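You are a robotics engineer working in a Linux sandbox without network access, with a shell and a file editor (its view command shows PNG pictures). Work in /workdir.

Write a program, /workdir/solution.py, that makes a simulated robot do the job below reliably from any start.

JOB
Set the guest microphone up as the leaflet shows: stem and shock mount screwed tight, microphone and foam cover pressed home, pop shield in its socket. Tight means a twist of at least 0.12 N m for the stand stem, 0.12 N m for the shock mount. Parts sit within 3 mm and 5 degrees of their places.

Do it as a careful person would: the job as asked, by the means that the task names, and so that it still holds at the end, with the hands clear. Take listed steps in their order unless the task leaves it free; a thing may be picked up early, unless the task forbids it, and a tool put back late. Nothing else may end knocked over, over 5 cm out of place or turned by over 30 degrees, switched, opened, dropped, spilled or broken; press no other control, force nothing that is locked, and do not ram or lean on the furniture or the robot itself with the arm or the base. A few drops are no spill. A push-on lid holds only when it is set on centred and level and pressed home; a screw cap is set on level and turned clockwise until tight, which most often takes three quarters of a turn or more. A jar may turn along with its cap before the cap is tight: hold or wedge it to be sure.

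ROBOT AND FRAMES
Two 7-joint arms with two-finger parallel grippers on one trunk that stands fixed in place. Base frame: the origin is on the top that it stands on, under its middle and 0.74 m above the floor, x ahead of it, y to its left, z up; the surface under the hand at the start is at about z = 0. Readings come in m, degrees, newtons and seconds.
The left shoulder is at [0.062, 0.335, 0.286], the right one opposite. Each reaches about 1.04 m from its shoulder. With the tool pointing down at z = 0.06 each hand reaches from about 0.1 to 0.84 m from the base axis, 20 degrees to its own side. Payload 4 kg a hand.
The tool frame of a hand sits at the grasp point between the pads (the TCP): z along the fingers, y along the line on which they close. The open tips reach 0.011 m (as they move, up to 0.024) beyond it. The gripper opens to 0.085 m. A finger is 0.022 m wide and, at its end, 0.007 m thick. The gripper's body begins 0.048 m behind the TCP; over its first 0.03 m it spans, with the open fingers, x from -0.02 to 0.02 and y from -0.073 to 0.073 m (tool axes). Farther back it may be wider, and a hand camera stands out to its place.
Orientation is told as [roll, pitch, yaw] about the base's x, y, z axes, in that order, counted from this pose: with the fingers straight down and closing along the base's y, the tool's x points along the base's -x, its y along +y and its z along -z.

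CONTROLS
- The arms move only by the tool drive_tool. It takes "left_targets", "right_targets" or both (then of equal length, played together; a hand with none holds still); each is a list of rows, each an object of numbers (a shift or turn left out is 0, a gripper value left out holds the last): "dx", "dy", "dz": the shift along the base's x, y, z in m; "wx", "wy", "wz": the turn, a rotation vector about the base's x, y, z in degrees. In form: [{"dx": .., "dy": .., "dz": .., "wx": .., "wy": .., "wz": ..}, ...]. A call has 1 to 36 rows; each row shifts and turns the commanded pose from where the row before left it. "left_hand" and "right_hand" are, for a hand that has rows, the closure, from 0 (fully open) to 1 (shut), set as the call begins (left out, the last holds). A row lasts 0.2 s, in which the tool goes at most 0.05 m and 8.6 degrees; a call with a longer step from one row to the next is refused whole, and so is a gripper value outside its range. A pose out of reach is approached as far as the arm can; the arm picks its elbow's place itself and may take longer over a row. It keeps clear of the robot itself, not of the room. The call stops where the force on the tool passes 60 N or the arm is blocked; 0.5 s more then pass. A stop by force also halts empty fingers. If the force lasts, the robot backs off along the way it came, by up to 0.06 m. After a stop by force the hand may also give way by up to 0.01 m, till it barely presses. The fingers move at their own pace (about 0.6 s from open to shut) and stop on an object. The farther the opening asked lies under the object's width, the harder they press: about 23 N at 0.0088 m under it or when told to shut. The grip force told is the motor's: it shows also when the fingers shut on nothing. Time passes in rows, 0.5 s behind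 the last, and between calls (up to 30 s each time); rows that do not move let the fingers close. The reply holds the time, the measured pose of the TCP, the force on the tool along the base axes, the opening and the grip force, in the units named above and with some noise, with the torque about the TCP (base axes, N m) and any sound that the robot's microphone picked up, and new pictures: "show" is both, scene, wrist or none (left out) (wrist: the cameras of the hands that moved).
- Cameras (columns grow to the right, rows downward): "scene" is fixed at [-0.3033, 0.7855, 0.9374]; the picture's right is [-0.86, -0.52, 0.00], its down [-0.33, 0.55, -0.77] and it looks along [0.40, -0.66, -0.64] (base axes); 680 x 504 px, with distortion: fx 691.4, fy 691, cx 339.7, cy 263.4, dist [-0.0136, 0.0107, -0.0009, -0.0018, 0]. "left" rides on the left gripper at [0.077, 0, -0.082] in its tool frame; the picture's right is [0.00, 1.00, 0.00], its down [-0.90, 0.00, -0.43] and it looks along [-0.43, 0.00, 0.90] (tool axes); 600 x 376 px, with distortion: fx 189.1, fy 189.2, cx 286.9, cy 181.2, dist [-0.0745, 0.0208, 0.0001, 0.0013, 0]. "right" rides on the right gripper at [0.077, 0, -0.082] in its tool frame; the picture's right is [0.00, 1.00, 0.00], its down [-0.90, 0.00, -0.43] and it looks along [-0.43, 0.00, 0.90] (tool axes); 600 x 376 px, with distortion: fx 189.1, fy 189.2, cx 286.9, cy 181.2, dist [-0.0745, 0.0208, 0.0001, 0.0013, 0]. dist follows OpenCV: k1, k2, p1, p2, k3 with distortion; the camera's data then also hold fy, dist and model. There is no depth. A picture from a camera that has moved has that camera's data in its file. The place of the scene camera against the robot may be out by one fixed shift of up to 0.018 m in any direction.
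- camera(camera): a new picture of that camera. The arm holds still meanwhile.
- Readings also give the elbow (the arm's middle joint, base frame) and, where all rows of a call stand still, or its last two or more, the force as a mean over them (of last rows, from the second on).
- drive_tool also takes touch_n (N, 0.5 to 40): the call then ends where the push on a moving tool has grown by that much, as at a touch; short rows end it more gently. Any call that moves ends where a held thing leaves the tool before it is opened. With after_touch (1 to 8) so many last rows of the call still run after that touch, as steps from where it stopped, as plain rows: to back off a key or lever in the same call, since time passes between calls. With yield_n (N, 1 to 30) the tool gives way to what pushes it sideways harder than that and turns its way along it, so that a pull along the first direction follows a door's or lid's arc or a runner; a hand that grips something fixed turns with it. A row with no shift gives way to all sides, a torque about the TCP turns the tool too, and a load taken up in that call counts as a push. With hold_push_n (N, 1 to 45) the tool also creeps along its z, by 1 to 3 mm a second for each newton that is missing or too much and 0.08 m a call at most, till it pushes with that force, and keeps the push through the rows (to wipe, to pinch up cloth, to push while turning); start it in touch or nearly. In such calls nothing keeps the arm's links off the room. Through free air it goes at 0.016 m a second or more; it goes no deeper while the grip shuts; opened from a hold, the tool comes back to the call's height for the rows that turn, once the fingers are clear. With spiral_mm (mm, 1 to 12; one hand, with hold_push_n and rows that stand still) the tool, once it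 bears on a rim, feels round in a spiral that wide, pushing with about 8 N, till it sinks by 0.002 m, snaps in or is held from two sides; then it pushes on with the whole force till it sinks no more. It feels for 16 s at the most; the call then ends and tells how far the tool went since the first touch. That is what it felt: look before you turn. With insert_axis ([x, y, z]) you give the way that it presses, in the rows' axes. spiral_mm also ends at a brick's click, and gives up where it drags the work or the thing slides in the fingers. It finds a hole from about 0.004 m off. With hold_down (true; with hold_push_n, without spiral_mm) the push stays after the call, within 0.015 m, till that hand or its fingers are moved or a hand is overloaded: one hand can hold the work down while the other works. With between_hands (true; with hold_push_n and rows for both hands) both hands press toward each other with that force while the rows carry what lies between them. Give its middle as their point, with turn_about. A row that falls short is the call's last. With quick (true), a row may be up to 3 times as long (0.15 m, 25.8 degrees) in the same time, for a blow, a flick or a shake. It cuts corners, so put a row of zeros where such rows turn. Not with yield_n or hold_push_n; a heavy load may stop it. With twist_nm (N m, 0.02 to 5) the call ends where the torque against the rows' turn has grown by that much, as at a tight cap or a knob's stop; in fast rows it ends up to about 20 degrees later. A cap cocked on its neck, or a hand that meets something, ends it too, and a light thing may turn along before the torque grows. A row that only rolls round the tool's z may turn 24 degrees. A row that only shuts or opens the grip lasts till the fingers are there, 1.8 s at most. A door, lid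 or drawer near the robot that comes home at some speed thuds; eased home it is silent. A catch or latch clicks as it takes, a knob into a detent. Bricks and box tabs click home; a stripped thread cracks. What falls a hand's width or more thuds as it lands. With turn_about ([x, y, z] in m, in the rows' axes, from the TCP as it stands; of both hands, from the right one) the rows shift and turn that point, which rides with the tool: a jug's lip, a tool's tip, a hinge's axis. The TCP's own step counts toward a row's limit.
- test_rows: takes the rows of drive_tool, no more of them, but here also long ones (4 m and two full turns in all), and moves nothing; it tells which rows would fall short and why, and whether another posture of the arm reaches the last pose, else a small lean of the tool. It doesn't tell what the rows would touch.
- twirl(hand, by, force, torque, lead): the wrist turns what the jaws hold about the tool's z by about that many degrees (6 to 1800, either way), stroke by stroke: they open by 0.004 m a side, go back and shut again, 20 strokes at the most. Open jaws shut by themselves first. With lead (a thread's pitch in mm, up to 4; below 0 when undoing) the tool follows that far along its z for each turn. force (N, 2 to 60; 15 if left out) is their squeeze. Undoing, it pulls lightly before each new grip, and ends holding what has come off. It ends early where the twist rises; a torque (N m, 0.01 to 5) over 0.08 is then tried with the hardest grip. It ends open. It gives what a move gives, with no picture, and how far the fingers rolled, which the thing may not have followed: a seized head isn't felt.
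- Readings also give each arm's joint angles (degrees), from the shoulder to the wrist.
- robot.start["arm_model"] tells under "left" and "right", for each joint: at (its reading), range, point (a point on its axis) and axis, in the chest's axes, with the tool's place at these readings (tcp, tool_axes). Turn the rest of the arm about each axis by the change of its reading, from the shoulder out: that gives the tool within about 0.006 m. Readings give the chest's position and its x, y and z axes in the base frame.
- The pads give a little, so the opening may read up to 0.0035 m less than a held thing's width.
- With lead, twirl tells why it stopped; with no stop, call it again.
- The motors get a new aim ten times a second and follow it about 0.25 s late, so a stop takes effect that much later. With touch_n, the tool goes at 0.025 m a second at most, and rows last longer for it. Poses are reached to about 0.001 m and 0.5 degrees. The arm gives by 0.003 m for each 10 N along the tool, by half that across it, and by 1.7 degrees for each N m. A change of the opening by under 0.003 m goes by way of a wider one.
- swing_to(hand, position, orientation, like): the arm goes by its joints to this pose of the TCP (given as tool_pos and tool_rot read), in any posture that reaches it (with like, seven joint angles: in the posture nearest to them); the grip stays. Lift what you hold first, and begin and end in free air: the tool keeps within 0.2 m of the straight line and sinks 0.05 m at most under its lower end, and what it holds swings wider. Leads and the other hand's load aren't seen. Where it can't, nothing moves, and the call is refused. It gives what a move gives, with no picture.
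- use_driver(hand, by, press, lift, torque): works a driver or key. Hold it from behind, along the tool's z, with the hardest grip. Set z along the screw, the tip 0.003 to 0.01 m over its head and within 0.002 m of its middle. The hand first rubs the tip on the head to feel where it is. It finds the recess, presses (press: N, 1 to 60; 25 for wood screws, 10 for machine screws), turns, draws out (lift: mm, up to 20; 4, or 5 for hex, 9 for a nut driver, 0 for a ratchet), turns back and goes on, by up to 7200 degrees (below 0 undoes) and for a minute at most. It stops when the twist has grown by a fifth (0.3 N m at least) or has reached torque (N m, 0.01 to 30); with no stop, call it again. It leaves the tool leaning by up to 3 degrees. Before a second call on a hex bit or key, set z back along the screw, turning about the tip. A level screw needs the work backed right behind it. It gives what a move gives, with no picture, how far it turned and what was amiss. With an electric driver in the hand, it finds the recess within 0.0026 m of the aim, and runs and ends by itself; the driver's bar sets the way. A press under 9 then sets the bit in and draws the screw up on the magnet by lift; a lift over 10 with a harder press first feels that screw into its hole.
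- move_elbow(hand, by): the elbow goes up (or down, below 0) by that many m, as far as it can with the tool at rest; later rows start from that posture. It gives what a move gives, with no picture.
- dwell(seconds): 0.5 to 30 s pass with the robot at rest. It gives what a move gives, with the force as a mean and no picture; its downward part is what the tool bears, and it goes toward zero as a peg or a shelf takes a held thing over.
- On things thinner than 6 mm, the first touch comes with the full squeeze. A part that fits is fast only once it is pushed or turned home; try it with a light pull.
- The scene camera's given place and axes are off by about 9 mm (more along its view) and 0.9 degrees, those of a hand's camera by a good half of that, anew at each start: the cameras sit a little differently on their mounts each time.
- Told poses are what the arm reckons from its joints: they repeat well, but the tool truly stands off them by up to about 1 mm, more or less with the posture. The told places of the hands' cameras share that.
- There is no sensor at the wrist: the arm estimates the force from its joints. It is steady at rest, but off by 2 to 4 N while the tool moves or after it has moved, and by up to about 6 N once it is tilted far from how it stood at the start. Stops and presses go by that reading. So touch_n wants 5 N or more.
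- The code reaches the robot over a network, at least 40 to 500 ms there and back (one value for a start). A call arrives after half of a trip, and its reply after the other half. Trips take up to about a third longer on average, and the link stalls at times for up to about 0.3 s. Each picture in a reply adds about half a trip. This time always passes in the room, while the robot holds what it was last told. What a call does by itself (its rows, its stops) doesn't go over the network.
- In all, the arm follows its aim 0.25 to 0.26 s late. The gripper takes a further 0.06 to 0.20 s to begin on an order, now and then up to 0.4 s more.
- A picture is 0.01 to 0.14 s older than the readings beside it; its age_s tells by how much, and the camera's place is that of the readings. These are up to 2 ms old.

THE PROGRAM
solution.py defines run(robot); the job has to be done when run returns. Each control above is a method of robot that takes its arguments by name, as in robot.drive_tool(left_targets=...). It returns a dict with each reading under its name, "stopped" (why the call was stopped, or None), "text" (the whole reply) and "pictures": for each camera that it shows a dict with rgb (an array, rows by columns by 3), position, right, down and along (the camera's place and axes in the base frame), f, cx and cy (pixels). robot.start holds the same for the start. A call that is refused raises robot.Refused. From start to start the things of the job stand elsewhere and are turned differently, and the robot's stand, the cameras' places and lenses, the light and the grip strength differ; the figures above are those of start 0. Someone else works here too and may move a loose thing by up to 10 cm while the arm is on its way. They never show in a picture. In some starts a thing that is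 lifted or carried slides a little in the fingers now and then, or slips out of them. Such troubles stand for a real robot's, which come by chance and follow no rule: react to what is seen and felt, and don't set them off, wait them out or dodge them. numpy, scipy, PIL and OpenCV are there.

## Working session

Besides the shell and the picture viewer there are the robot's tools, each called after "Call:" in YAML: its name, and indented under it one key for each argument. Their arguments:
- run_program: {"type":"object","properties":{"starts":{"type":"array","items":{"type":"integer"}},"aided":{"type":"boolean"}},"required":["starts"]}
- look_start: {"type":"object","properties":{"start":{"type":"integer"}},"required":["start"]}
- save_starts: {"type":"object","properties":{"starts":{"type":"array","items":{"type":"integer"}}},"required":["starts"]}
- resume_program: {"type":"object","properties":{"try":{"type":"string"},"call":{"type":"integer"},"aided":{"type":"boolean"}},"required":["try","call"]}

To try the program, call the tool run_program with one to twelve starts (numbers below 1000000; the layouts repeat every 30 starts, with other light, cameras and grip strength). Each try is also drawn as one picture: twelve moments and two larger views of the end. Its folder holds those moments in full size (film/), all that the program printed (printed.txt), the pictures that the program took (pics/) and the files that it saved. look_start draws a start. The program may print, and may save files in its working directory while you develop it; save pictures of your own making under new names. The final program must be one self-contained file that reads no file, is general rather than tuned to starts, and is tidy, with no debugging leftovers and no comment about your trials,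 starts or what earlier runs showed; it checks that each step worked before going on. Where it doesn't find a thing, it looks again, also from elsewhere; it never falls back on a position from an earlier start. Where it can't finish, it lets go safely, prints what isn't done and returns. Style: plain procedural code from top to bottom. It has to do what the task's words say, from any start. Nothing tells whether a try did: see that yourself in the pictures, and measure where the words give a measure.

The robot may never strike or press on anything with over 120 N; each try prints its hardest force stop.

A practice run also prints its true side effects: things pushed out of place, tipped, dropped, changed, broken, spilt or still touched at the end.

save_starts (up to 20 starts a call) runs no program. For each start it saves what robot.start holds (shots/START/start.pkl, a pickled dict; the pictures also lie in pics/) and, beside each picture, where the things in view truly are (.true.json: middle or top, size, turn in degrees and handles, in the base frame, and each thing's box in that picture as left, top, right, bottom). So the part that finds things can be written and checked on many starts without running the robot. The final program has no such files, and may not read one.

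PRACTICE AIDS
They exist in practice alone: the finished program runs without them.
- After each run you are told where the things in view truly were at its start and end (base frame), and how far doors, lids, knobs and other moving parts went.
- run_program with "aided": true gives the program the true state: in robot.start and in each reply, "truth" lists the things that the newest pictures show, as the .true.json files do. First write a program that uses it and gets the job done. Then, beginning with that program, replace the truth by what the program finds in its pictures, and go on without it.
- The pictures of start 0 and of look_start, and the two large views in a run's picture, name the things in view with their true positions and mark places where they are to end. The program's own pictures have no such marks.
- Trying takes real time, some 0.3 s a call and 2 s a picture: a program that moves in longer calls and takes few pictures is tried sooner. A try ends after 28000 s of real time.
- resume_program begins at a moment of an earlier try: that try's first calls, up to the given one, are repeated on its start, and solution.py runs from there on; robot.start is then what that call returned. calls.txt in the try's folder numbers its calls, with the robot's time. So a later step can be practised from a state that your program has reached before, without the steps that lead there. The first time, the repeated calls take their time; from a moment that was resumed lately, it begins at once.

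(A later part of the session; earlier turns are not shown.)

```bash
cd /workdir && ls && wc -l src/*.py dev/*.py && cat src/10_head.py src/20_geometry.py
```

```text
dev
layouts.txt
pics
runs
shots
solution.py
src
start0
    70 src/10_head.py
   216 src/20_geometry.py
   278 src/30_motion.py
   124 src/40_cameras.py
   142 src/44_outlines.py
   282 src/46_finding.py
   147 src/50_looking.py
   216 src/60_handling.py
   251 src/70_fitting.py
     8 dev/build.py
    21 dev/cal.py
    18 dev/cam.py
    35 dev/col.py
    15 dev/d1.py
    22 dev/d2.py
    26 dev/d3.py
     8 dev/d4.py
    52 dev/data.py
    43 dev/hook.py
    21 dev/kin.py
    46 dev/lib.py
    17 dev/mont.py
    42 dev/shape.py
    41 dev/shape2.py
    31 dev/t1.py
    12 dev/t2.py
    27 dev/t3.py
    11 dev/tri.py
    21 dev/truth.py
    10 dev/v1.py
     4 dev/v2.py
    10 dev/v3.py
    18 dev/v4.py
    16 dev/v5.py
    18 dev/v6.py
  2319 total
"""Sets up the guest microphone: stem, shock mount, microphone, foam cover, pop shield.

A pose of a hand is [x, y, z, yaw, lean, roll] (m, degrees). With all angles zero the
fingers point down and close along y; a positive lean lifts the hand camera's side.
"""
import contextlib
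import functools
import itertools
from types import SimpleNamespace

import cv2
import numpy as np
from scipy.optimize import least_squares
from scipy.spatial.distance import cdist
from scipy.spatial.transform import Rotation

SIDE = {"left": 1, "right": -1}
OTHER = {"left": "right", "right": "left"}
UP = np.array([0.0, 0.0, 1.0])
FINGERS_DOWN = np.diag([-1.0, 1.0, -1.0])
UPPER_ARM, FOREARM, WRIST_TO_TCP = 0.4207, 0.3143, 0.3095
WIDEST = 0.085

# The parts in the leaflet's order. Heights count from a part's lower end. A part is a stack of round,
# convex sections, each a list of (height, radius); paint tells its colour between two heights. grip is
# the height at which the TCP takes it, and width what the fingers then measure. Over the table, its lower
# end first meets its place at rim, has surely found the way in at bite, and is home at seat.
PARTS = {
    "foot": SimpleNamespace(
        sections=[[(0, 0.066), (0.002, 0.0678), (0.008, 0.0675), (0.021, 0.014)],
                  [(0.021, 0.013), (0.026, 0.013)], [(0.026, 0.005), (0.038, 0.005)]],
        paint=[(0, 0.037, "dark")]),
    "stem": SimpleNamespace(
        sections=[[(0, 0.0112), (0.03, 0.0115), (0.054, 0.0115), (0.06, 0.0111)], [(0.06, 0.005), (0.072, 0.005)]],
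        paint=[(0, 0.0715, "steel")], grip=0.045, width=0.0226, rim=0.038, bite=0.035, seat=0.026),
    "mount": SimpleNamespace(
        sections=[[(0, 0.0124), (0.016, 0.0124)], [(0.016, 0.016), (0.048, 0.016)], [(0.0317, 0.0272), (0.046, 0.0272)]],
        paint=[(0, 0.048, "dark")], grip=0.038, width=0.054, rim=0.098, bite=0.095, seat=0.086),
    "mic": SimpleNamespace(
        sections=[[(0, 0.0123), (0.03, 0.0123)],
                  [(0.03, 0.012), (0.0415, 0.0183), (0.075, 0.0188), (0.1114, 0.0188), (0.115, 0.0157)]],
        paint=[(0, 0.074, "blue"), (0.074, 0.115, "steel")], grip=0.095, width=0.0373, rim=0.134, bite=0.127, seat=0.1065),
    "foam": SimpleNamespace(
        sections=[[(0, 0.0264), (0.003, 0.027), (0.04, 0.027), (0.0464, 0.0253), (0.0506, 0.021), (0.054, 0.012)]],
        paint=[(0, 0.054, "orange")], grip=0.034, width=0.054, rim=0.2215, bite=0.209, seat=0.182),
    "shield": SimpleNamespace(
        sections=[[(0, 0.005), (0.024, 0.005)], [(0.024, 0.0083), (0.064, 0.0083)], [(0.064, 0.003), (0.15, 0.003)]],
        paint=[(0.025, 0.064, "dark"), (0.151, 0.23, "dark")], grip=0.202, width=0.01, rim=0.036, bite=0.029, seat=0.012),
}
SCREWED = ("stem", "mount")
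HANDLE_HEIGHT, HANDLE_WIDTH = 0.046, 0.0166
DISC_HEIGHT, DISC_RADIUS, DISC_HALF = 0.19, 0.04, 0.005
SOCKET_OUT, SOCKET_TOP, SOCKET_HALF, SLOT_HALF = 0.062, 0.036, (0.0104, 0.0137), (0.0035, 0.0064)
BOARD_TOP, PEG_TOP, RING_TOP, RING_OUT = 0.012, 0.023, 0.037, 0.1
LEAFLET_WIDTH, LEAFLET_DEPTH, LEAFLET_HEIGHT = 0.42, 0.193, 0.265

# Colours as ranges of log brightness, log red/green and log green/blue, each against the table top's.
COLOURS = {
    "table": [(-0.55, 0.6), (-0.05, 0.05), (-0.05, 0.065)],
    "wood": [(-1.8, 0.0), (0.13, 0.46), (0.11, 0.6)],
    "orange": [(-1.9, 0.1), (0.47, 0.9), (0.6, 1.4)],
    "blue": [(-1.9, 0.0), (-0.9, -0.13), (-0.9, -0.2)],
    "dark": [(-9.0, -0.85), (-0.3, 1.5), (-0.5, 0.08)],
    "steel": [(-1.3, 0.0), (-0.13, 0.14), (-0.26, 0.12)],
    "paper": [(-0.55, 0.7), (-0.1, 0.03), (-0.2, -0.042)],
}


class Setback(Exception):
    """A step did not work out; the caller may try it another way."""
# ---------------------------------------------------------------- geometry


def wrap(degrees):
    return (degrees + 180.0) % 360.0 - 180.0


def unit(vector):
    return vector / np.linalg.norm(vector, axis=-1, keepdims=True)


def heading(degrees):
    return np.array([np.cos(np.radians(degrees)), np.sin(np.radians(degrees)), 0.0])


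def bearing(vector):
    return float(np.degrees(np.arctan2(vector[1], vector[0])))


def gap(a, b):
    """Distance of two points as seen from above."""
    return float(np.hypot(a[0] - b[0], a[1] - b[1]))


def spin(axis, degrees):
    """Rotation matrix about the x (0), y (1) or z (2) axis."""
    c, s = np.cos(np.radians(degrees)), np.sin(np.radians(degrees))
    i, j = (axis + 1) % 3, (axis + 2) % 3
    matrix = np.eye(3)
    matrix[i, i], matrix[i, j], matrix[j, i], matrix[j, j] = c, -s, s, c
    return matrix


def tool_axes(pose):
    return spin(2, pose[3]) @ spin(0, pose[5]) @ spin(1, pose[4]) @ FINGERS_DOWN


def pose_of(position, axes):
    yaw, roll, lean = Rotation.from_matrix(axes @ FINGERS_DOWN).as_euler("ZXY", degrees=True)
    return np.array([*position, yaw, lean, roll])


def raised(pose, by):
    return np.array(pose, float) + [0, 0, by, 0, 0, 0]


def backed_off(pose, by):
    return np.array(pose, float) - [*(by * tool_axes(pose)[:, 2]), 0, 0, 0]


def slant_of(pose):
    """The angle between the fingers and straight down."""
    return float(np.degrees(np.arccos(np.clip(-tool_axes(pose)[2, 2], -1, 1))))


def chain(a, b, radius, end_radius=None):
    """Balls [x, y, z, r] along a rod from a to b."""
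    end_radius = radius if end_radius is None else end_radius
    count = int(np.linalg.norm(np.subtract(b, a)) / (0.7 * min(radius, end_radius))) + 2
    return np.linspace([*a, radius], [*b, end_radius], count)


def placed(balls, position, axes):
    return np.column_stack([balls[:, :3] @ axes.T + position, balls[:, 3]])


def lowest(balls, pose=None):
    """The height of the lowest point of balls, which ride with the tool if a pose is given."""
    balls = balls if pose is None else placed(balls, pose[:3], tool_axes(pose))
    return float((balls[:, 2] - balls[:, 3]).min())


def room_between(balls, others):
    return float((cdist(balls[:, :3], others[:, :3]) - balls[:, 3:] - others[:, 3]).min())


# ---------------------------------------------------------------- the robot's body


def shoulder(hand):
    return np.array([0.06, 0.33 * SIDE[hand], 0.2858])


def posture(hand, pose):
    """Joint angles, elbow and wrist with the elbow up; None outside the joints' comfortable range."""
    axes = tool_axes(pose)
    wrist = pose[:3] - WRIST_TO_TCP * axes[:, 2]
    reach = wrist - shoulder(hand)
    span, out = np.linalg.norm(reach), np.hypot(reach[0], reach[1])
    if not 0.255 < span < 0.722 or out < 0.09:
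        return None
    pan = bearing(reach)
    bend = np.degrees(np.arccos((span**2 - UPPER_ARM**2 - FOREARM**2) / (2 * UPPER_ARM * FOREARM)))
    lift = np.degrees(np.arctan2(out, reach[2])
                      - np.arccos((span**2 + UPPER_ARM**2 - FOREARM**2) / (2 * span * UPPER_ARM)))
    rest = (spin(2, pan) @ spin(1, lift + bend)).T @ axes @ spin(2, 180)
    twist, flex = bearing(rest[:, 2]), np.degrees(np.arccos(np.clip(rest[2, 2], -1, 1)))
    roll = bearing([-rest[2, 0], rest[2, 1]])
    if abs(pan) > 160 or abs(twist) > 140 or not 12 < flex < 113 or abs(roll) > 165:
        return None
    side = SIDE[hand]
    joints = [-side * pan, lift, 0.0, bend, side * twist, flex, side * roll]
    elbow = shoulder(hand) + UPPER_ARM * (spin(2, pan) @ spin(1, lift))[:, 2]
    return SimpleNamespace(joints=joints, elbow=elbow, wrist=wrist)


def tip_reach(opening):
    """How far the finger tips stand beyond the TCP."""
    return np.sqrt(0.057**2 - (opening / 2 - 0.004) ** 2) - 0.0328


def hand_balls(opening):
    """The fingers, gripper body, camera and wrist as balls in the tool frame."""
    half, tip = opening / 2, tip_reach(opening)
    balls = [(0.077, 0, -0.092, 0.028), (0.045, 0, -0.115, 0.025)]
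    balls += [(0.062, y, -0.155, 0.024) for y in (-0.028, 0, 0.028)]
    balls += [(0, 0, -0.092, 0.04)] + [(0, 0, z, 0.047) for z in np.arange(-0.13, -0.32, -0.035)]
    for s in (-1, 1):
        balls += [(x, s * (half + 0.0035), tip - back, 0.004)
                  for x in (-0.007, 0.007) for back in (0.004, 0.012, 0.02)]
        balls += [(0, s * (half + 0.007), tip - 0.032, 0.011), (0, s * (half + 0.012), tip - 0.048, 0.015),
                  (0, s * (0.044 + 0.12 * opening), -0.052, 0.019), (0, s * 0.04, -0.075, 0.022),
                  (0, s * 0.015, -0.068, 0.02)]
    return np.array(balls)


@functools.cache
def fixed_balls():
    """The mast with its bracket, and the two arms' columns."""
    parts = [chain([0, 0, 0.02], [0, 0, 0.04], 0.052), chain([0, 0, 0.05], [0, 0, 0.1], 0.03),
             chain([-0.1, 0, 0.103], [0.055, 0, 0.103], 0.03), chain([0, 0, 0.11], [-0.17, 0, 0.8], 0.025)]
    for hand in SIDE:
        foot = shoulder(hand) * [1, 1, 0]
        parts += [chain(foot, foot + 0.08 * UP, 0.048), chain(foot + 0.1 * UP, foot + 0.16 * UP, 0.048),
                  chain(foot + 0.2 * UP, shoulder(hand), 0.055, 0.068)]
    return np.vstack(parts)


def link_balls(hand, elbow, wrist):
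    return np.vstack([chain(shoulder(hand), elbow, 0.062), chain(elbow, wrist, 0.056)])


def arm_balls(job, hand):
    """An arm as it stands now, hand included."""
    pose = where(job, hand)
    axes = tool_axes(pose)
    links = link_balls(hand, np.array(job.now[hand + "_elbow"]), pose[:3] - WRIST_TO_TCP * axes[:, 2])
    return np.vstack([links, placed(hand_balls(opening_of(job, hand)), pose[:3], axes)])


# ---------------------------------------------------------------- the things on the table


def thing_at(base, yaw=0.0, tilt=0.0, roll=0.0):
    """A thing with its lower end at base; its z axis is tilted toward the yaw's heading."""
    return SimpleNamespace(base=np.array(base, float), axes=spin(2, yaw) @ spin(1, tilt) @ spin(2, roll))


def stands(thing):
    return thing.axes[2, 2] > 0.98


def length_of(name):
    return DISC_HEIGHT + DISC_RADIUS if name == "shield" else max(section[-1][0] for section in PARTS[name].sections)


def radius_at(name, z):
    return max(np.interp(z, *np.transpose(section), left=0, right=0) for section in PARTS[name].sections)


def middle_of(name, thing):
    return thing.base + thing.axes[:, 2] * length_of(name) / 2


def ring(count):
    angles = np.linspace(0, 2 * np.pi, count, endpoint=False)
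    return np.column_stack([np.cos(angles), np.sin(angles), 0 * angles])


@functools.cache
def part_balls(name):
    """A part as balls in its own frame."""
    top = np.vstack(PARTS[name].sections)[:, 0].max()
    balls = []
    for z in np.linspace(0.005, top - 0.005, int(top / 0.011) + 1):
        radius = radius_at(name, z)
        size = min(radius, 0.0115 if radius < 0.012 else 0.007)
        balls += [(*point, size) for point in ring(int((radius - size) * 550) + 1) * (radius - size) + z * UP]
    if name == "foot":
        balls += [(SOCKET_OUT, y, z, 0.011) for y in (-0.008, 0.008) for z in (0.012, 0.026)]
    if name == "shield":
        balls += [(0, r * y, DISC_HEIGHT + r * z, 0.0055) for r in (0.017, 0.035) for y, z, _ in ring(int(r * 700))]
    return np.array(balls)


def balls_of(name, thing):
    return placed(part_balls(name), thing.base, thing.axes)


def leaflet_points(leaflet, across, up):
    """Points of the leaflet's face; across runs from -1 to 1, up from 0 to 1."""
    local = np.stack([up * LEAFLET_DEPTH, across * LEAFLET_WIDTH / 2, up * LEAFLET_HEIGHT], axis=-1)
    return local @ leaflet.axes.T + leaflet.base


def obstacle_balls(job, hand, leave_out=()):
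    """All that a hand has to keep off, with the other arm parked."""
    pose = park_poses(OTHER[hand])[-1]
    arm = posture(OTHER[hand], pose)
    parts = [fixed_balls(), link_balls(OTHER[hand], arm.elbow, arm.wrist),
             placed(hand_balls(0), pose[:3], tool_axes(pose)), job.boards, job.wall]
    parts += [balls_of(name, thing) for name, thing in job.things.items() if name not in leave_out]
    if job.leaflet:
        face = leaflet_points(job.leaflet, *np.meshgrid(np.linspace(-1, 1, 18), np.linspace(0, 1, 14))).reshape(-1, 3)
        parts.append(np.column_stack([face, np.full(len(face), 0.018)]))
    return np.vstack(parts)
```

```bash
cd /workdir && cat src/30_motion.py src/40_cameras.py
```

```text
# ---------------------------------------------------------------- moving


def where(job, hand):
    """The pose that the arm reads; job.aim holds the one it was last told."""
    axes = Rotation.from_euler("xyz", job.now[hand + "_tool_rot"], degrees=True).as_matrix()
    return pose_of(job.now[hand + "_tool_pos"], axes @ FINGERS_DOWN)


def opening_of(job, hand):
    return job.now[hand + "_opening"]


def closure_for(opening):
    return float(np.clip(1 - opening / WIDEST, 0, 1))


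def command(job, control, **arguments):
    """Calls a control of the robot and keeps its readings."""
    try:
        reply = getattr(job.robot, control)(**arguments)
    except job.robot.Refused as refusal:
        raise Setback(f"{control} was refused: {refusal}") from refusal
    if "left_tool_pos" in reply:
        job.now = reply
        job.heard += str(reply.get("heard", ""))
    if control in ("twirl", "swing_to"):
        job.aim[arguments["hand"]] = where(job, arguments["hand"])
    return reply


def rows_along(poses):
    rows = []
    for a, b in zip(poses, poses[1:]):
        turn = Rotation.from_matrix(tool_axes(b) @ tool_axes(a).T).as_rotvec(degrees=True)
        rows.append(dict(zip(("dx", "dy", "dz", "wx", "wy", "wz"), map(float, [*(b - a)[:3], *turn]))))
    return rows


def fell_short(reply):
    return any("out of reach" in key for key in reply)


def drive(job, hand, poses, **options):
    """Drives one hand through the poses (the first is where it is), up to the first stop."""
    rows = rows_along(poses)
    for first in range(0, len(rows), 36):
        reply = command(job, "drive_tool", **{hand + "_targets": rows[first:first + 36]}, **options)
        if reply["stopped"] or fell_short(reply) or "hold_push_n" in options:
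            job.aim[hand] = where(job, hand)
            return reply
    job.aim[hand] = np.array(poses[-1], float)
    return reply


def hold(job, hand, rows=1, **options):
    return drive(job, hand, [job.aim[hand]] * (rows + 1), **options)


def set_fingers(job, hand, opening):
    hold(job, hand, 2, **{hand + "_hand": closure_for(opening)})
    return opening_of(job, hand)


def straight(start, goal, step=0.03):
    """Poses on the straight way, at most a row apart."""
    change = np.array(goal, float) - start
    change[3] = wrap(change[3])
    count = int(max(np.linalg.norm(change[:3]) / step, np.linalg.norm(change[3:]) / 6)) + 1
    return list(np.linspace(start, start + change, count + 1))


def follow(job, hand, poses):
    reply = drive(job, hand, poses)
    if reply["stopped"] or fell_short(reply):
        raise Setback(f"the {hand} arm did not get through: {reply['stopped'] or 'out of reach'}")


def move(job, hand, goal, step=0.03):
    follow(job, hand, straight(job.aim[hand], goal, step))


def settle(job, hand, goal):
    """Goes to the goal, and once more if the reading is still well off it."""
    move(job, hand, goal, 0.015)
    error = where(job, hand) - goal
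    if np.linalg.norm(error[:3]) > 0.0008 or np.abs(wrap(error[3:])).max() > 0.6:
        job.aim[hand] = where(job, hand)
        move(job, hand, goal)


def raise_elbow(job, hand):
    """Brings the elbow back on top, which is the posture that all plans assume."""
    planned = posture(hand, where(job, hand))
    if planned and np.linalg.norm(planned.elbow - job.now[hand + "_elbow"]) > 0.06:
        command(job, "move_elbow", hand=hand, by=0.4)


def in_reach(job, hand, poses):
    """Asks the robot whether the arm can follow these poses from where it stands."""
    picks = np.unique(np.linspace(0, len(poses) - 1, 37).round().astype(int))
    rows = rows_along([poses[i] for i in picks])
    return "fall short" not in command(job, "test_rows", **{hand + "_targets": rows})["text"]


def room_at(hand, pose, body, obstacles):
    """Least room round the hand (balls in the tool frame) and the forearm; negative if out of reach."""
    arm = posture(hand, pose)
    if arm is None:
        return -1.0
    balls = np.vstack([placed(body, pose[:3], tool_axes(pose)), np.linspace([*arm.elbow, 0.06], [*arm.wrist, 0.056], 6)])
    low, high = balls[:, :3].min(axis=0) - 0.12, balls[:, :3].max(axis=0) + 0.12
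    near = ((obstacles[:, :3] + obstacles[:, 3:] > low) & (obstacles[:, :3] - obstacles[:, 3:] < high)).all(axis=1)
    return min(room_between(balls, obstacles[near]), 0.06) if near.any() else 0.06


def within_reach(hand, pose):
    """The pose, drawn toward the middle of the arm's range as far as it takes to be reached."""
    out = (pose[:3] - shoulder(hand)) * [1, 1, 0]
    inward = -unit(out) if np.linalg.norm(out) > 0.4 else unit(out)
    for shift in np.arange(0, 0.2, 0.01):
        shifted = pose + [*(shift * inward), 0, 0, 0]
        if posture(hand, shifted):
            return shifted
    return None


def route(hand, start, goal, height, turn, tuck):
    """Poses up to a height, round the shoulder (drawn in by tuck on the way) and down to the goal."""
    ends = []
    for pose, yaw in ((start, start[3]), (goal, start[3] + turn)):
        out = pose[:3] - shoulder(hand)
        ends.append([bearing(out), np.hypot(out[0], out[1]), max(pose[2], height), yaw, pose[4], pose[5]])
    change = np.subtract(ends[1], ends[0])
    length = np.hypot(np.radians(change[0]) * max(ends[0][1], ends[1][1]), np.hypot(change[1], change[2]))
    count = int(max((length + 2 * abs(tuck)) / 0.03, np.linalg.norm(change[3:]) / 6)) + 1
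    across = []
    for share in np.linspace(0, 1, count + 1):
        angle, out, z, yaw, lean, roll = ends[0] + share * change
        out -= tuck * np.sin(np.pi * share)
        across.append(np.array([*(shoulder(hand) + out * heading(angle))[:2], z, yaw, lean, roll]))
    rise = straight(start, across[0])[:-1] if across[0][2] > start[2] else []
    sink = straight(across[-1], goal)[1:] if across[-1][2] > goal[2] else []
    poses = [start] + [within_reach(hand, pose) for pose in (rise + across + sink)[1:]]
    if any(pose is None for pose in poses):
        return None
    rolls = [arm.joints[6] for arm in (posture(hand, pose) for pose in poses) if arm]
    if np.abs(np.diff(rolls)).max(initial=0) > 60:
        return None
    return [start] + [step for a, b in zip(poses, poses[1:]) for step in straight(a, b, 0.04)[1:]]


def routes(hand, start, goal, body, obstacles):
    """Free routes to the goal: the roomy, low and short ones first."""
    if posture(hand, goal) is None:
        return
    turn = wrap(goal[3] - start[3])
    windings = [winding for winding in (turn, turn - np.copysign(360, turn))
                if any(route(hand, start, goal, height, winding, 0) for height in (0, 0.3))]
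    at_ends = [max(room_at(hand, pose, body, obstacles), 0) for pose in (start, goal)]
    least = min(start[2], goal[2])
    if gap(start, goal) > 0.12 or np.abs(wrap(goal - start)[3:]).max() > 30:
        least = max(least, 0.085 + max(pose[2] - lowest(body, pose) for pose in straight(start, goal)))
    tight = []
    for tuck, height, winding in itertools.product((0, -0.1, 0.1), np.arange(least, max(least, 0.5) + 0.03, 0.05), windings):
        poses = route(hand, start, goal, height, winding, tuck)
        roomy = poses is not None
        for pose in poses[1:] if poses else []:
            room = room_at(hand, pose, body, obstacles)
            roomy = roomy and room >= room_needed(pose, start, goal, at_ends, 0.035)
            if room < room_needed(pose, start, goal, at_ends, 0.015):
                break
        else:
            if roomy:
                yield poses
            elif poses:
                tight.append(poses)
        if len(tight) > 8:
            break
    yield from reversed(tight)


def room_needed(pose, start, goal, at_ends, margin):
    """Near its ends a route may be as tight as they are."""
    allowed = [room - 0.003 + 0.25 * (gap(pose, end) + 0.001 * abs(wrap(pose[3] - end[3])))
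               for room, end in zip(at_ends, (start, goal))]
    return max(min(margin, *allowed), -0.003)


def body_of(job, hand):
    balls = hand_balls(WIDEST if hand in job.parked else opening_of(job, hand))
    held = job.held
    return np.vstack([balls, balls_of(held.name, held)]) if held and held.hand == hand else balls


def travel(job, hand, goal, reset=True):
    """Takes the hand, and what it holds, to the goal by a free route."""
    employ(job, hand)
    if reset and abs(job.now[hand + "_joint angles"][2]) > 70:
        reset_posture(job, hand)
    free_routes = routes(hand, job.aim[hand], np.array(goal, float), body_of(job, hand), obstacle_balls(job, hand))
    for poses in itertools.islice(free_routes, 4):
        if in_reach(job, hand, poses):
            follow(job, hand, poses)
            raise_elbow(job, hand)
            return
    if not reset:
        raise Setback(f"no free way for the {hand} hand")
    reset_posture(job, hand)
    travel(job, hand, goal, reset=False)


def swing(job, hand, pose):
    """Goes by the joints to the pose, in the elbow-up posture; for free air only."""
    angles = Rotation.from_matrix(tool_axes(pose) @ FINGERS_DOWN).as_euler("xyz", degrees=True)
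    reply = command(job, "swing_to", hand=hand, position=pose[:3].tolist(), orientation=angles.tolist(),
                    like=[float(angle) for angle in posture(hand, pose).joints])
    if reply["stopped"]:
        raise Setback(f"the {hand} arm was stopped: {reply['stopped']}")


def reset_posture(job, hand):
    """Rises clear of everything and untwists an arm whose elbow has wandered."""
    hanging = max(body_of(job, hand)[:, 2].max() - 0.03, 0)
    high = job.aim[hand].copy()
    high[2] = max(high[2], 0.36 + 0.7 * hanging)
    high = within_reach(hand, high)
    if high is None:
        raise Setback(f"the {hand} hand cannot rise")
    if high[2] > job.aim[hand][2] + 0.01:
        travel(job, hand, high, reset=False)
    swing(job, hand, high)


def park_poses(hand):
    """The stations of an arm that turns out of the other's way, close round its own column."""
    poses = []
    for angle, out in ((-25, 0.13), (130, 0.13), (135, 0.28)):
        spot = shoulder(hand) + out * heading(SIDE[hand] * angle)
        poses.append(np.array([spot[0], spot[1], 0.42, SIDE[hand] * (angle + 90), 0, 0]))
    return poses


def park(job, hand):
    if hand not in job.parked:
        job.busy = hand
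        travel(job, hand, park_poses(hand)[0])
        set_fingers(job, hand, 0)
        for station in park_poses(hand):
            swing(job, hand, station)
        job.parked.add(hand)
        job.busy = None


def employ(job, hand):
    """Makes this hand the one at work: the other is parked, this one comes round."""
    if job.busy == hand:
        return
    park(job, OTHER[hand])
    if hand in job.parked:
        for station in park_poses(hand)[1::-1]:
            swing(job, hand, station)
        set_fingers(job, hand, WIDEST)
        job.parked.remove(hand)
    job.busy = hand


def unfold(job):
    """Brings both arms from wherever they start to the elbow-up posture over the table."""
    for hand in SIDE:
        pose = job.aim[hand]
        inward = 0.04 * unit((shoulder(hand) - pose[:3]) * [1, 1, 0])
        drive(job, hand, straight(pose, raised(pose, max(0.34 - pose[2], 0.01)) + [*inward, 0, 0, 0]))
    ready = {hand: np.array([0.28, 0.17 * side, 0.4, 0, 0, 0]) for hand, side in SIDE.items()}
    for hand in sorted(SIDE, key=lambda hand: SIDE[hand] * job.aim[hand][1]):
        drive(job, hand, straight(job.aim[hand], ready[hand]))
    for hand in SIDE:
        swing(job, hand, ready[hand])
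# ---------------------------------------------------------------- cameras

CAMERA_PLACE = np.array([0.077, 0, -0.082])
OPPONENT_COLOURS = np.array([[0.33, 0.34, 0.33], [1.5, -1.5, 0.0], [1.0, 1.0, -2.0]], np.float32)
LOG_COLOURS = np.array([[0.33, 0.34, 0.33], [1.0, -1.0, 0.0], [0.0, 1.0, -1.0]], np.float32)


def take_view(job, hand):
    """A picture of the hand's camera, taken at rest, with the robot as it stood."""
    picture = hold(job, hand, show="wrist")["pictures"][hand]
    lens = SimpleNamespace(focal=np.array([picture["f"], picture["fy"]]), middle=np.array([picture["cx"], picture["cy"]]),
                           dist=np.array(picture["dist"], float))
    view = SimpleNamespace(hand=hand, rgb=np.asarray(picture["rgb"], np.uint8), lens=lens, tool=where(job, hand),
                           told_place=np.array(picture["position"], float),
                           told_axes=np.column_stack([picture["right"], picture["down"], picture["along"]]),
                           robot=np.vstack([fixed_balls(), arm_balls(job, "left"), arm_balls(job, "right")]))
    return develop(job, view)


def develop(job, view):
    """Adds what the searches need: the corrected camera, the colours, and where the robot is not in the way."""
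    aim_camera(view, job.corrections.get(view.hand, np.zeros(6)))
    blurred = cv2.GaussianBlur(view.rgb.astype(np.float32), (0, 0), 0.7)
    view.smooth = blurred @ OPPONENT_COLOURS.T
    height, width = blurred.shape[:2]
    coarse = np.stack(np.meshgrid(np.arange(1.5, width, 4), np.arange(1.5, height, 4)), axis=-1)
    flat = cv2.undistortPoints(((coarse - view.lens.middle) / view.lens.focal).reshape(-1, 1, 2), np.eye(3), view.lens.dist)
    rays = np.column_stack([flat[:, 0], np.ones(len(flat))]) @ view.axes.T
    blocked = hidden(view.place, view.place + 2 * rays, view.robot + [0, 0, 0, 0.003]).reshape(coarse.shape[:2])
    view.clear = cv2.resize(1 - blocked.astype(np.float32), (width, height))
    shade = np.log(blurred + 3) @ LOG_COLOURS.T
    if view.hand not in job.table_shades:
        pixels = project(view, floor_grid((0.05, 0.4), (-0.3, 0.3), 0.015)).reshape(-1, 2)
        shades = sample(shade, pixels[sample(view.clear, pixels) > 0.9])
        alike = cdist(*[shades / [0.2, 0.025, 0.025]] * 2) < 1
        job.table_shades[view.hand] = np.median(shades[alike[alike.sum(axis=1).argmax()]], axis=0)
    view.shade = shade - job.table_shades[view.hand]
    return view


def likeness(shades, colour):
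    """From 0 to 1, how well shades agree with a named colour."""
    low, high = np.array(COLOURS[colour], np.float32).T
    return np.clip(0.5 + np.minimum(shades - low, high - shades) / np.float32([0.3, 0.04, 0.05]), 0, 1).min(axis=-1)


def floor_grid(xs, ys, step):
    x, y = np.meshgrid(np.arange(*xs, step), np.arange(*ys, step))
    return np.stack([x, y, 0 * x], axis=-1)


def hidden(eye, points, balls):
    """Which points have a ball between them and the eye; the balls round the eye itself don't count."""
    balls = balls[np.linalg.norm(balls[:, :3] - eye, axis=1) > balls[:, 3] + 0.005]
    sight, centres = points - eye, balls[:, :3] - eye
    ahead = unit(sight) @ centres.T
    along = np.clip(ahead, 0, np.linalg.norm(sight, axis=1, keepdims=True))
    return ((centres**2).sum(axis=1) - 2 * along * ahead + along**2 < balls[:, 3] ** 2).any(axis=1)


def viewpoints(job, hand, name, earlier=(), above=0.05):
    """Poses for a close look at a thing, best first; turned away from the earlier ones if any are given."""
    thing = job.things[name]
    point, top = middle_of(name, thing), balls_of(name, thing)[:, 2].max()
    body, obstacles = body_of(job, hand), obstacle_balls(job, hand)
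    screens = obstacle_balls(job, hand, leave_out=[name] + job.on_stand * (name == "foot"))
    screens = screens[screens[:, 2] > 0.045]
    options = []
    for yaw, rise, back in itertools.product(range(0, 360, 30), np.arange(above, 0.36, 0.045), (-0.02, 0.025, 0.05, 0.077, 0.12)):
        spot = point + (CAMERA_PLACE[0] - back) * heading(yaw)
        cost = rise + 0.5 * abs(back - 0.025) + 0.0001 * abs(wrap(yaw - job.aim[hand][3]))
        cost += sum(0.12 * max(1 - abs(wrap(yaw - other[3])) / 100, 0) for other in earlier)
        options.append((cost, np.array([spot[0], spot[1], top + rise, yaw, 0, 0])))
    for _, pose in sorted(options, key=lambda option: option[0]):
        eye = pose[:3] + tool_axes(pose) @ CAMERA_PLACE
        if (lowest(body, pose) > 0.04 and room_at(hand, pose, body, obstacles) > 0.025
                and not hidden(eye, point + 0.012 * ring(4), screens).any()):
            yield pose


def first_that_works(action, options, tries=4):
    """Does the action with one option after the other until it meets no setback."""
    setback = Setback("no way to do it within reach")
    for option in itertools.islice(options, tries):
        try:
            return action(option)
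        except Setback as latest:
            setback = latest
    raise setback


def look_from(job, hand, poses):
    def look(pose):
        travel(job, hand, pose)
        return take_view(job, hand)
    return first_that_works(look, poses)


def aim_camera(view, correction):
    """Sets the view's place and axes: those told, corrected by a shift and a turn in the camera's own frame."""
    view.place = view.told_place + view.told_axes @ correction[:3]
    view.axes = view.told_axes @ Rotation.from_rotvec(correction[3:]).as_matrix()
    return view


def project(view, points):
    """Pixels of points; those behind the camera or far outside its field come out far off the picture."""
    local = (points - view.place) @ view.axes
    depth = np.maximum(local[..., 2], 1e-4)
    x, y = local[..., 0] / depth, local[..., 1] / depth
    k1, k2, p1, p2, k3 = view.lens.dist
    square = np.minimum(x * x + y * y, 6.0)
    scale = 1 + square * (k1 + square * (k2 + square * k3))
    bent = np.stack([x * scale + 2 * p1 * x * y + p2 * (square + 2 * x * x),
                     y * scale + 2 * p2 * x * y + p1 * (square + 2 * y * y)], axis=-1)
    return np.where(square[..., None] < 6, bent * view.lens.focal + view.lens.middle, -1000.0)


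def sample(image, pixels, outside=0.0):
    """The image's values at pixels of any array shape, interpolated."""
    flat = pixels.reshape(-1, 2).astype(np.float32)
    padded = np.resize(flat, (len(flat) // 1000 + 1, 1000, 2))
    values = cv2.remap(image, padded, None, cv2.INTER_LINEAR, borderValue=(outside,) * 4)
    return values.reshape(-1, *image.shape[2:])[:len(flat)].reshape(*pixels.shape[:-1], *image.shape[2:])
```

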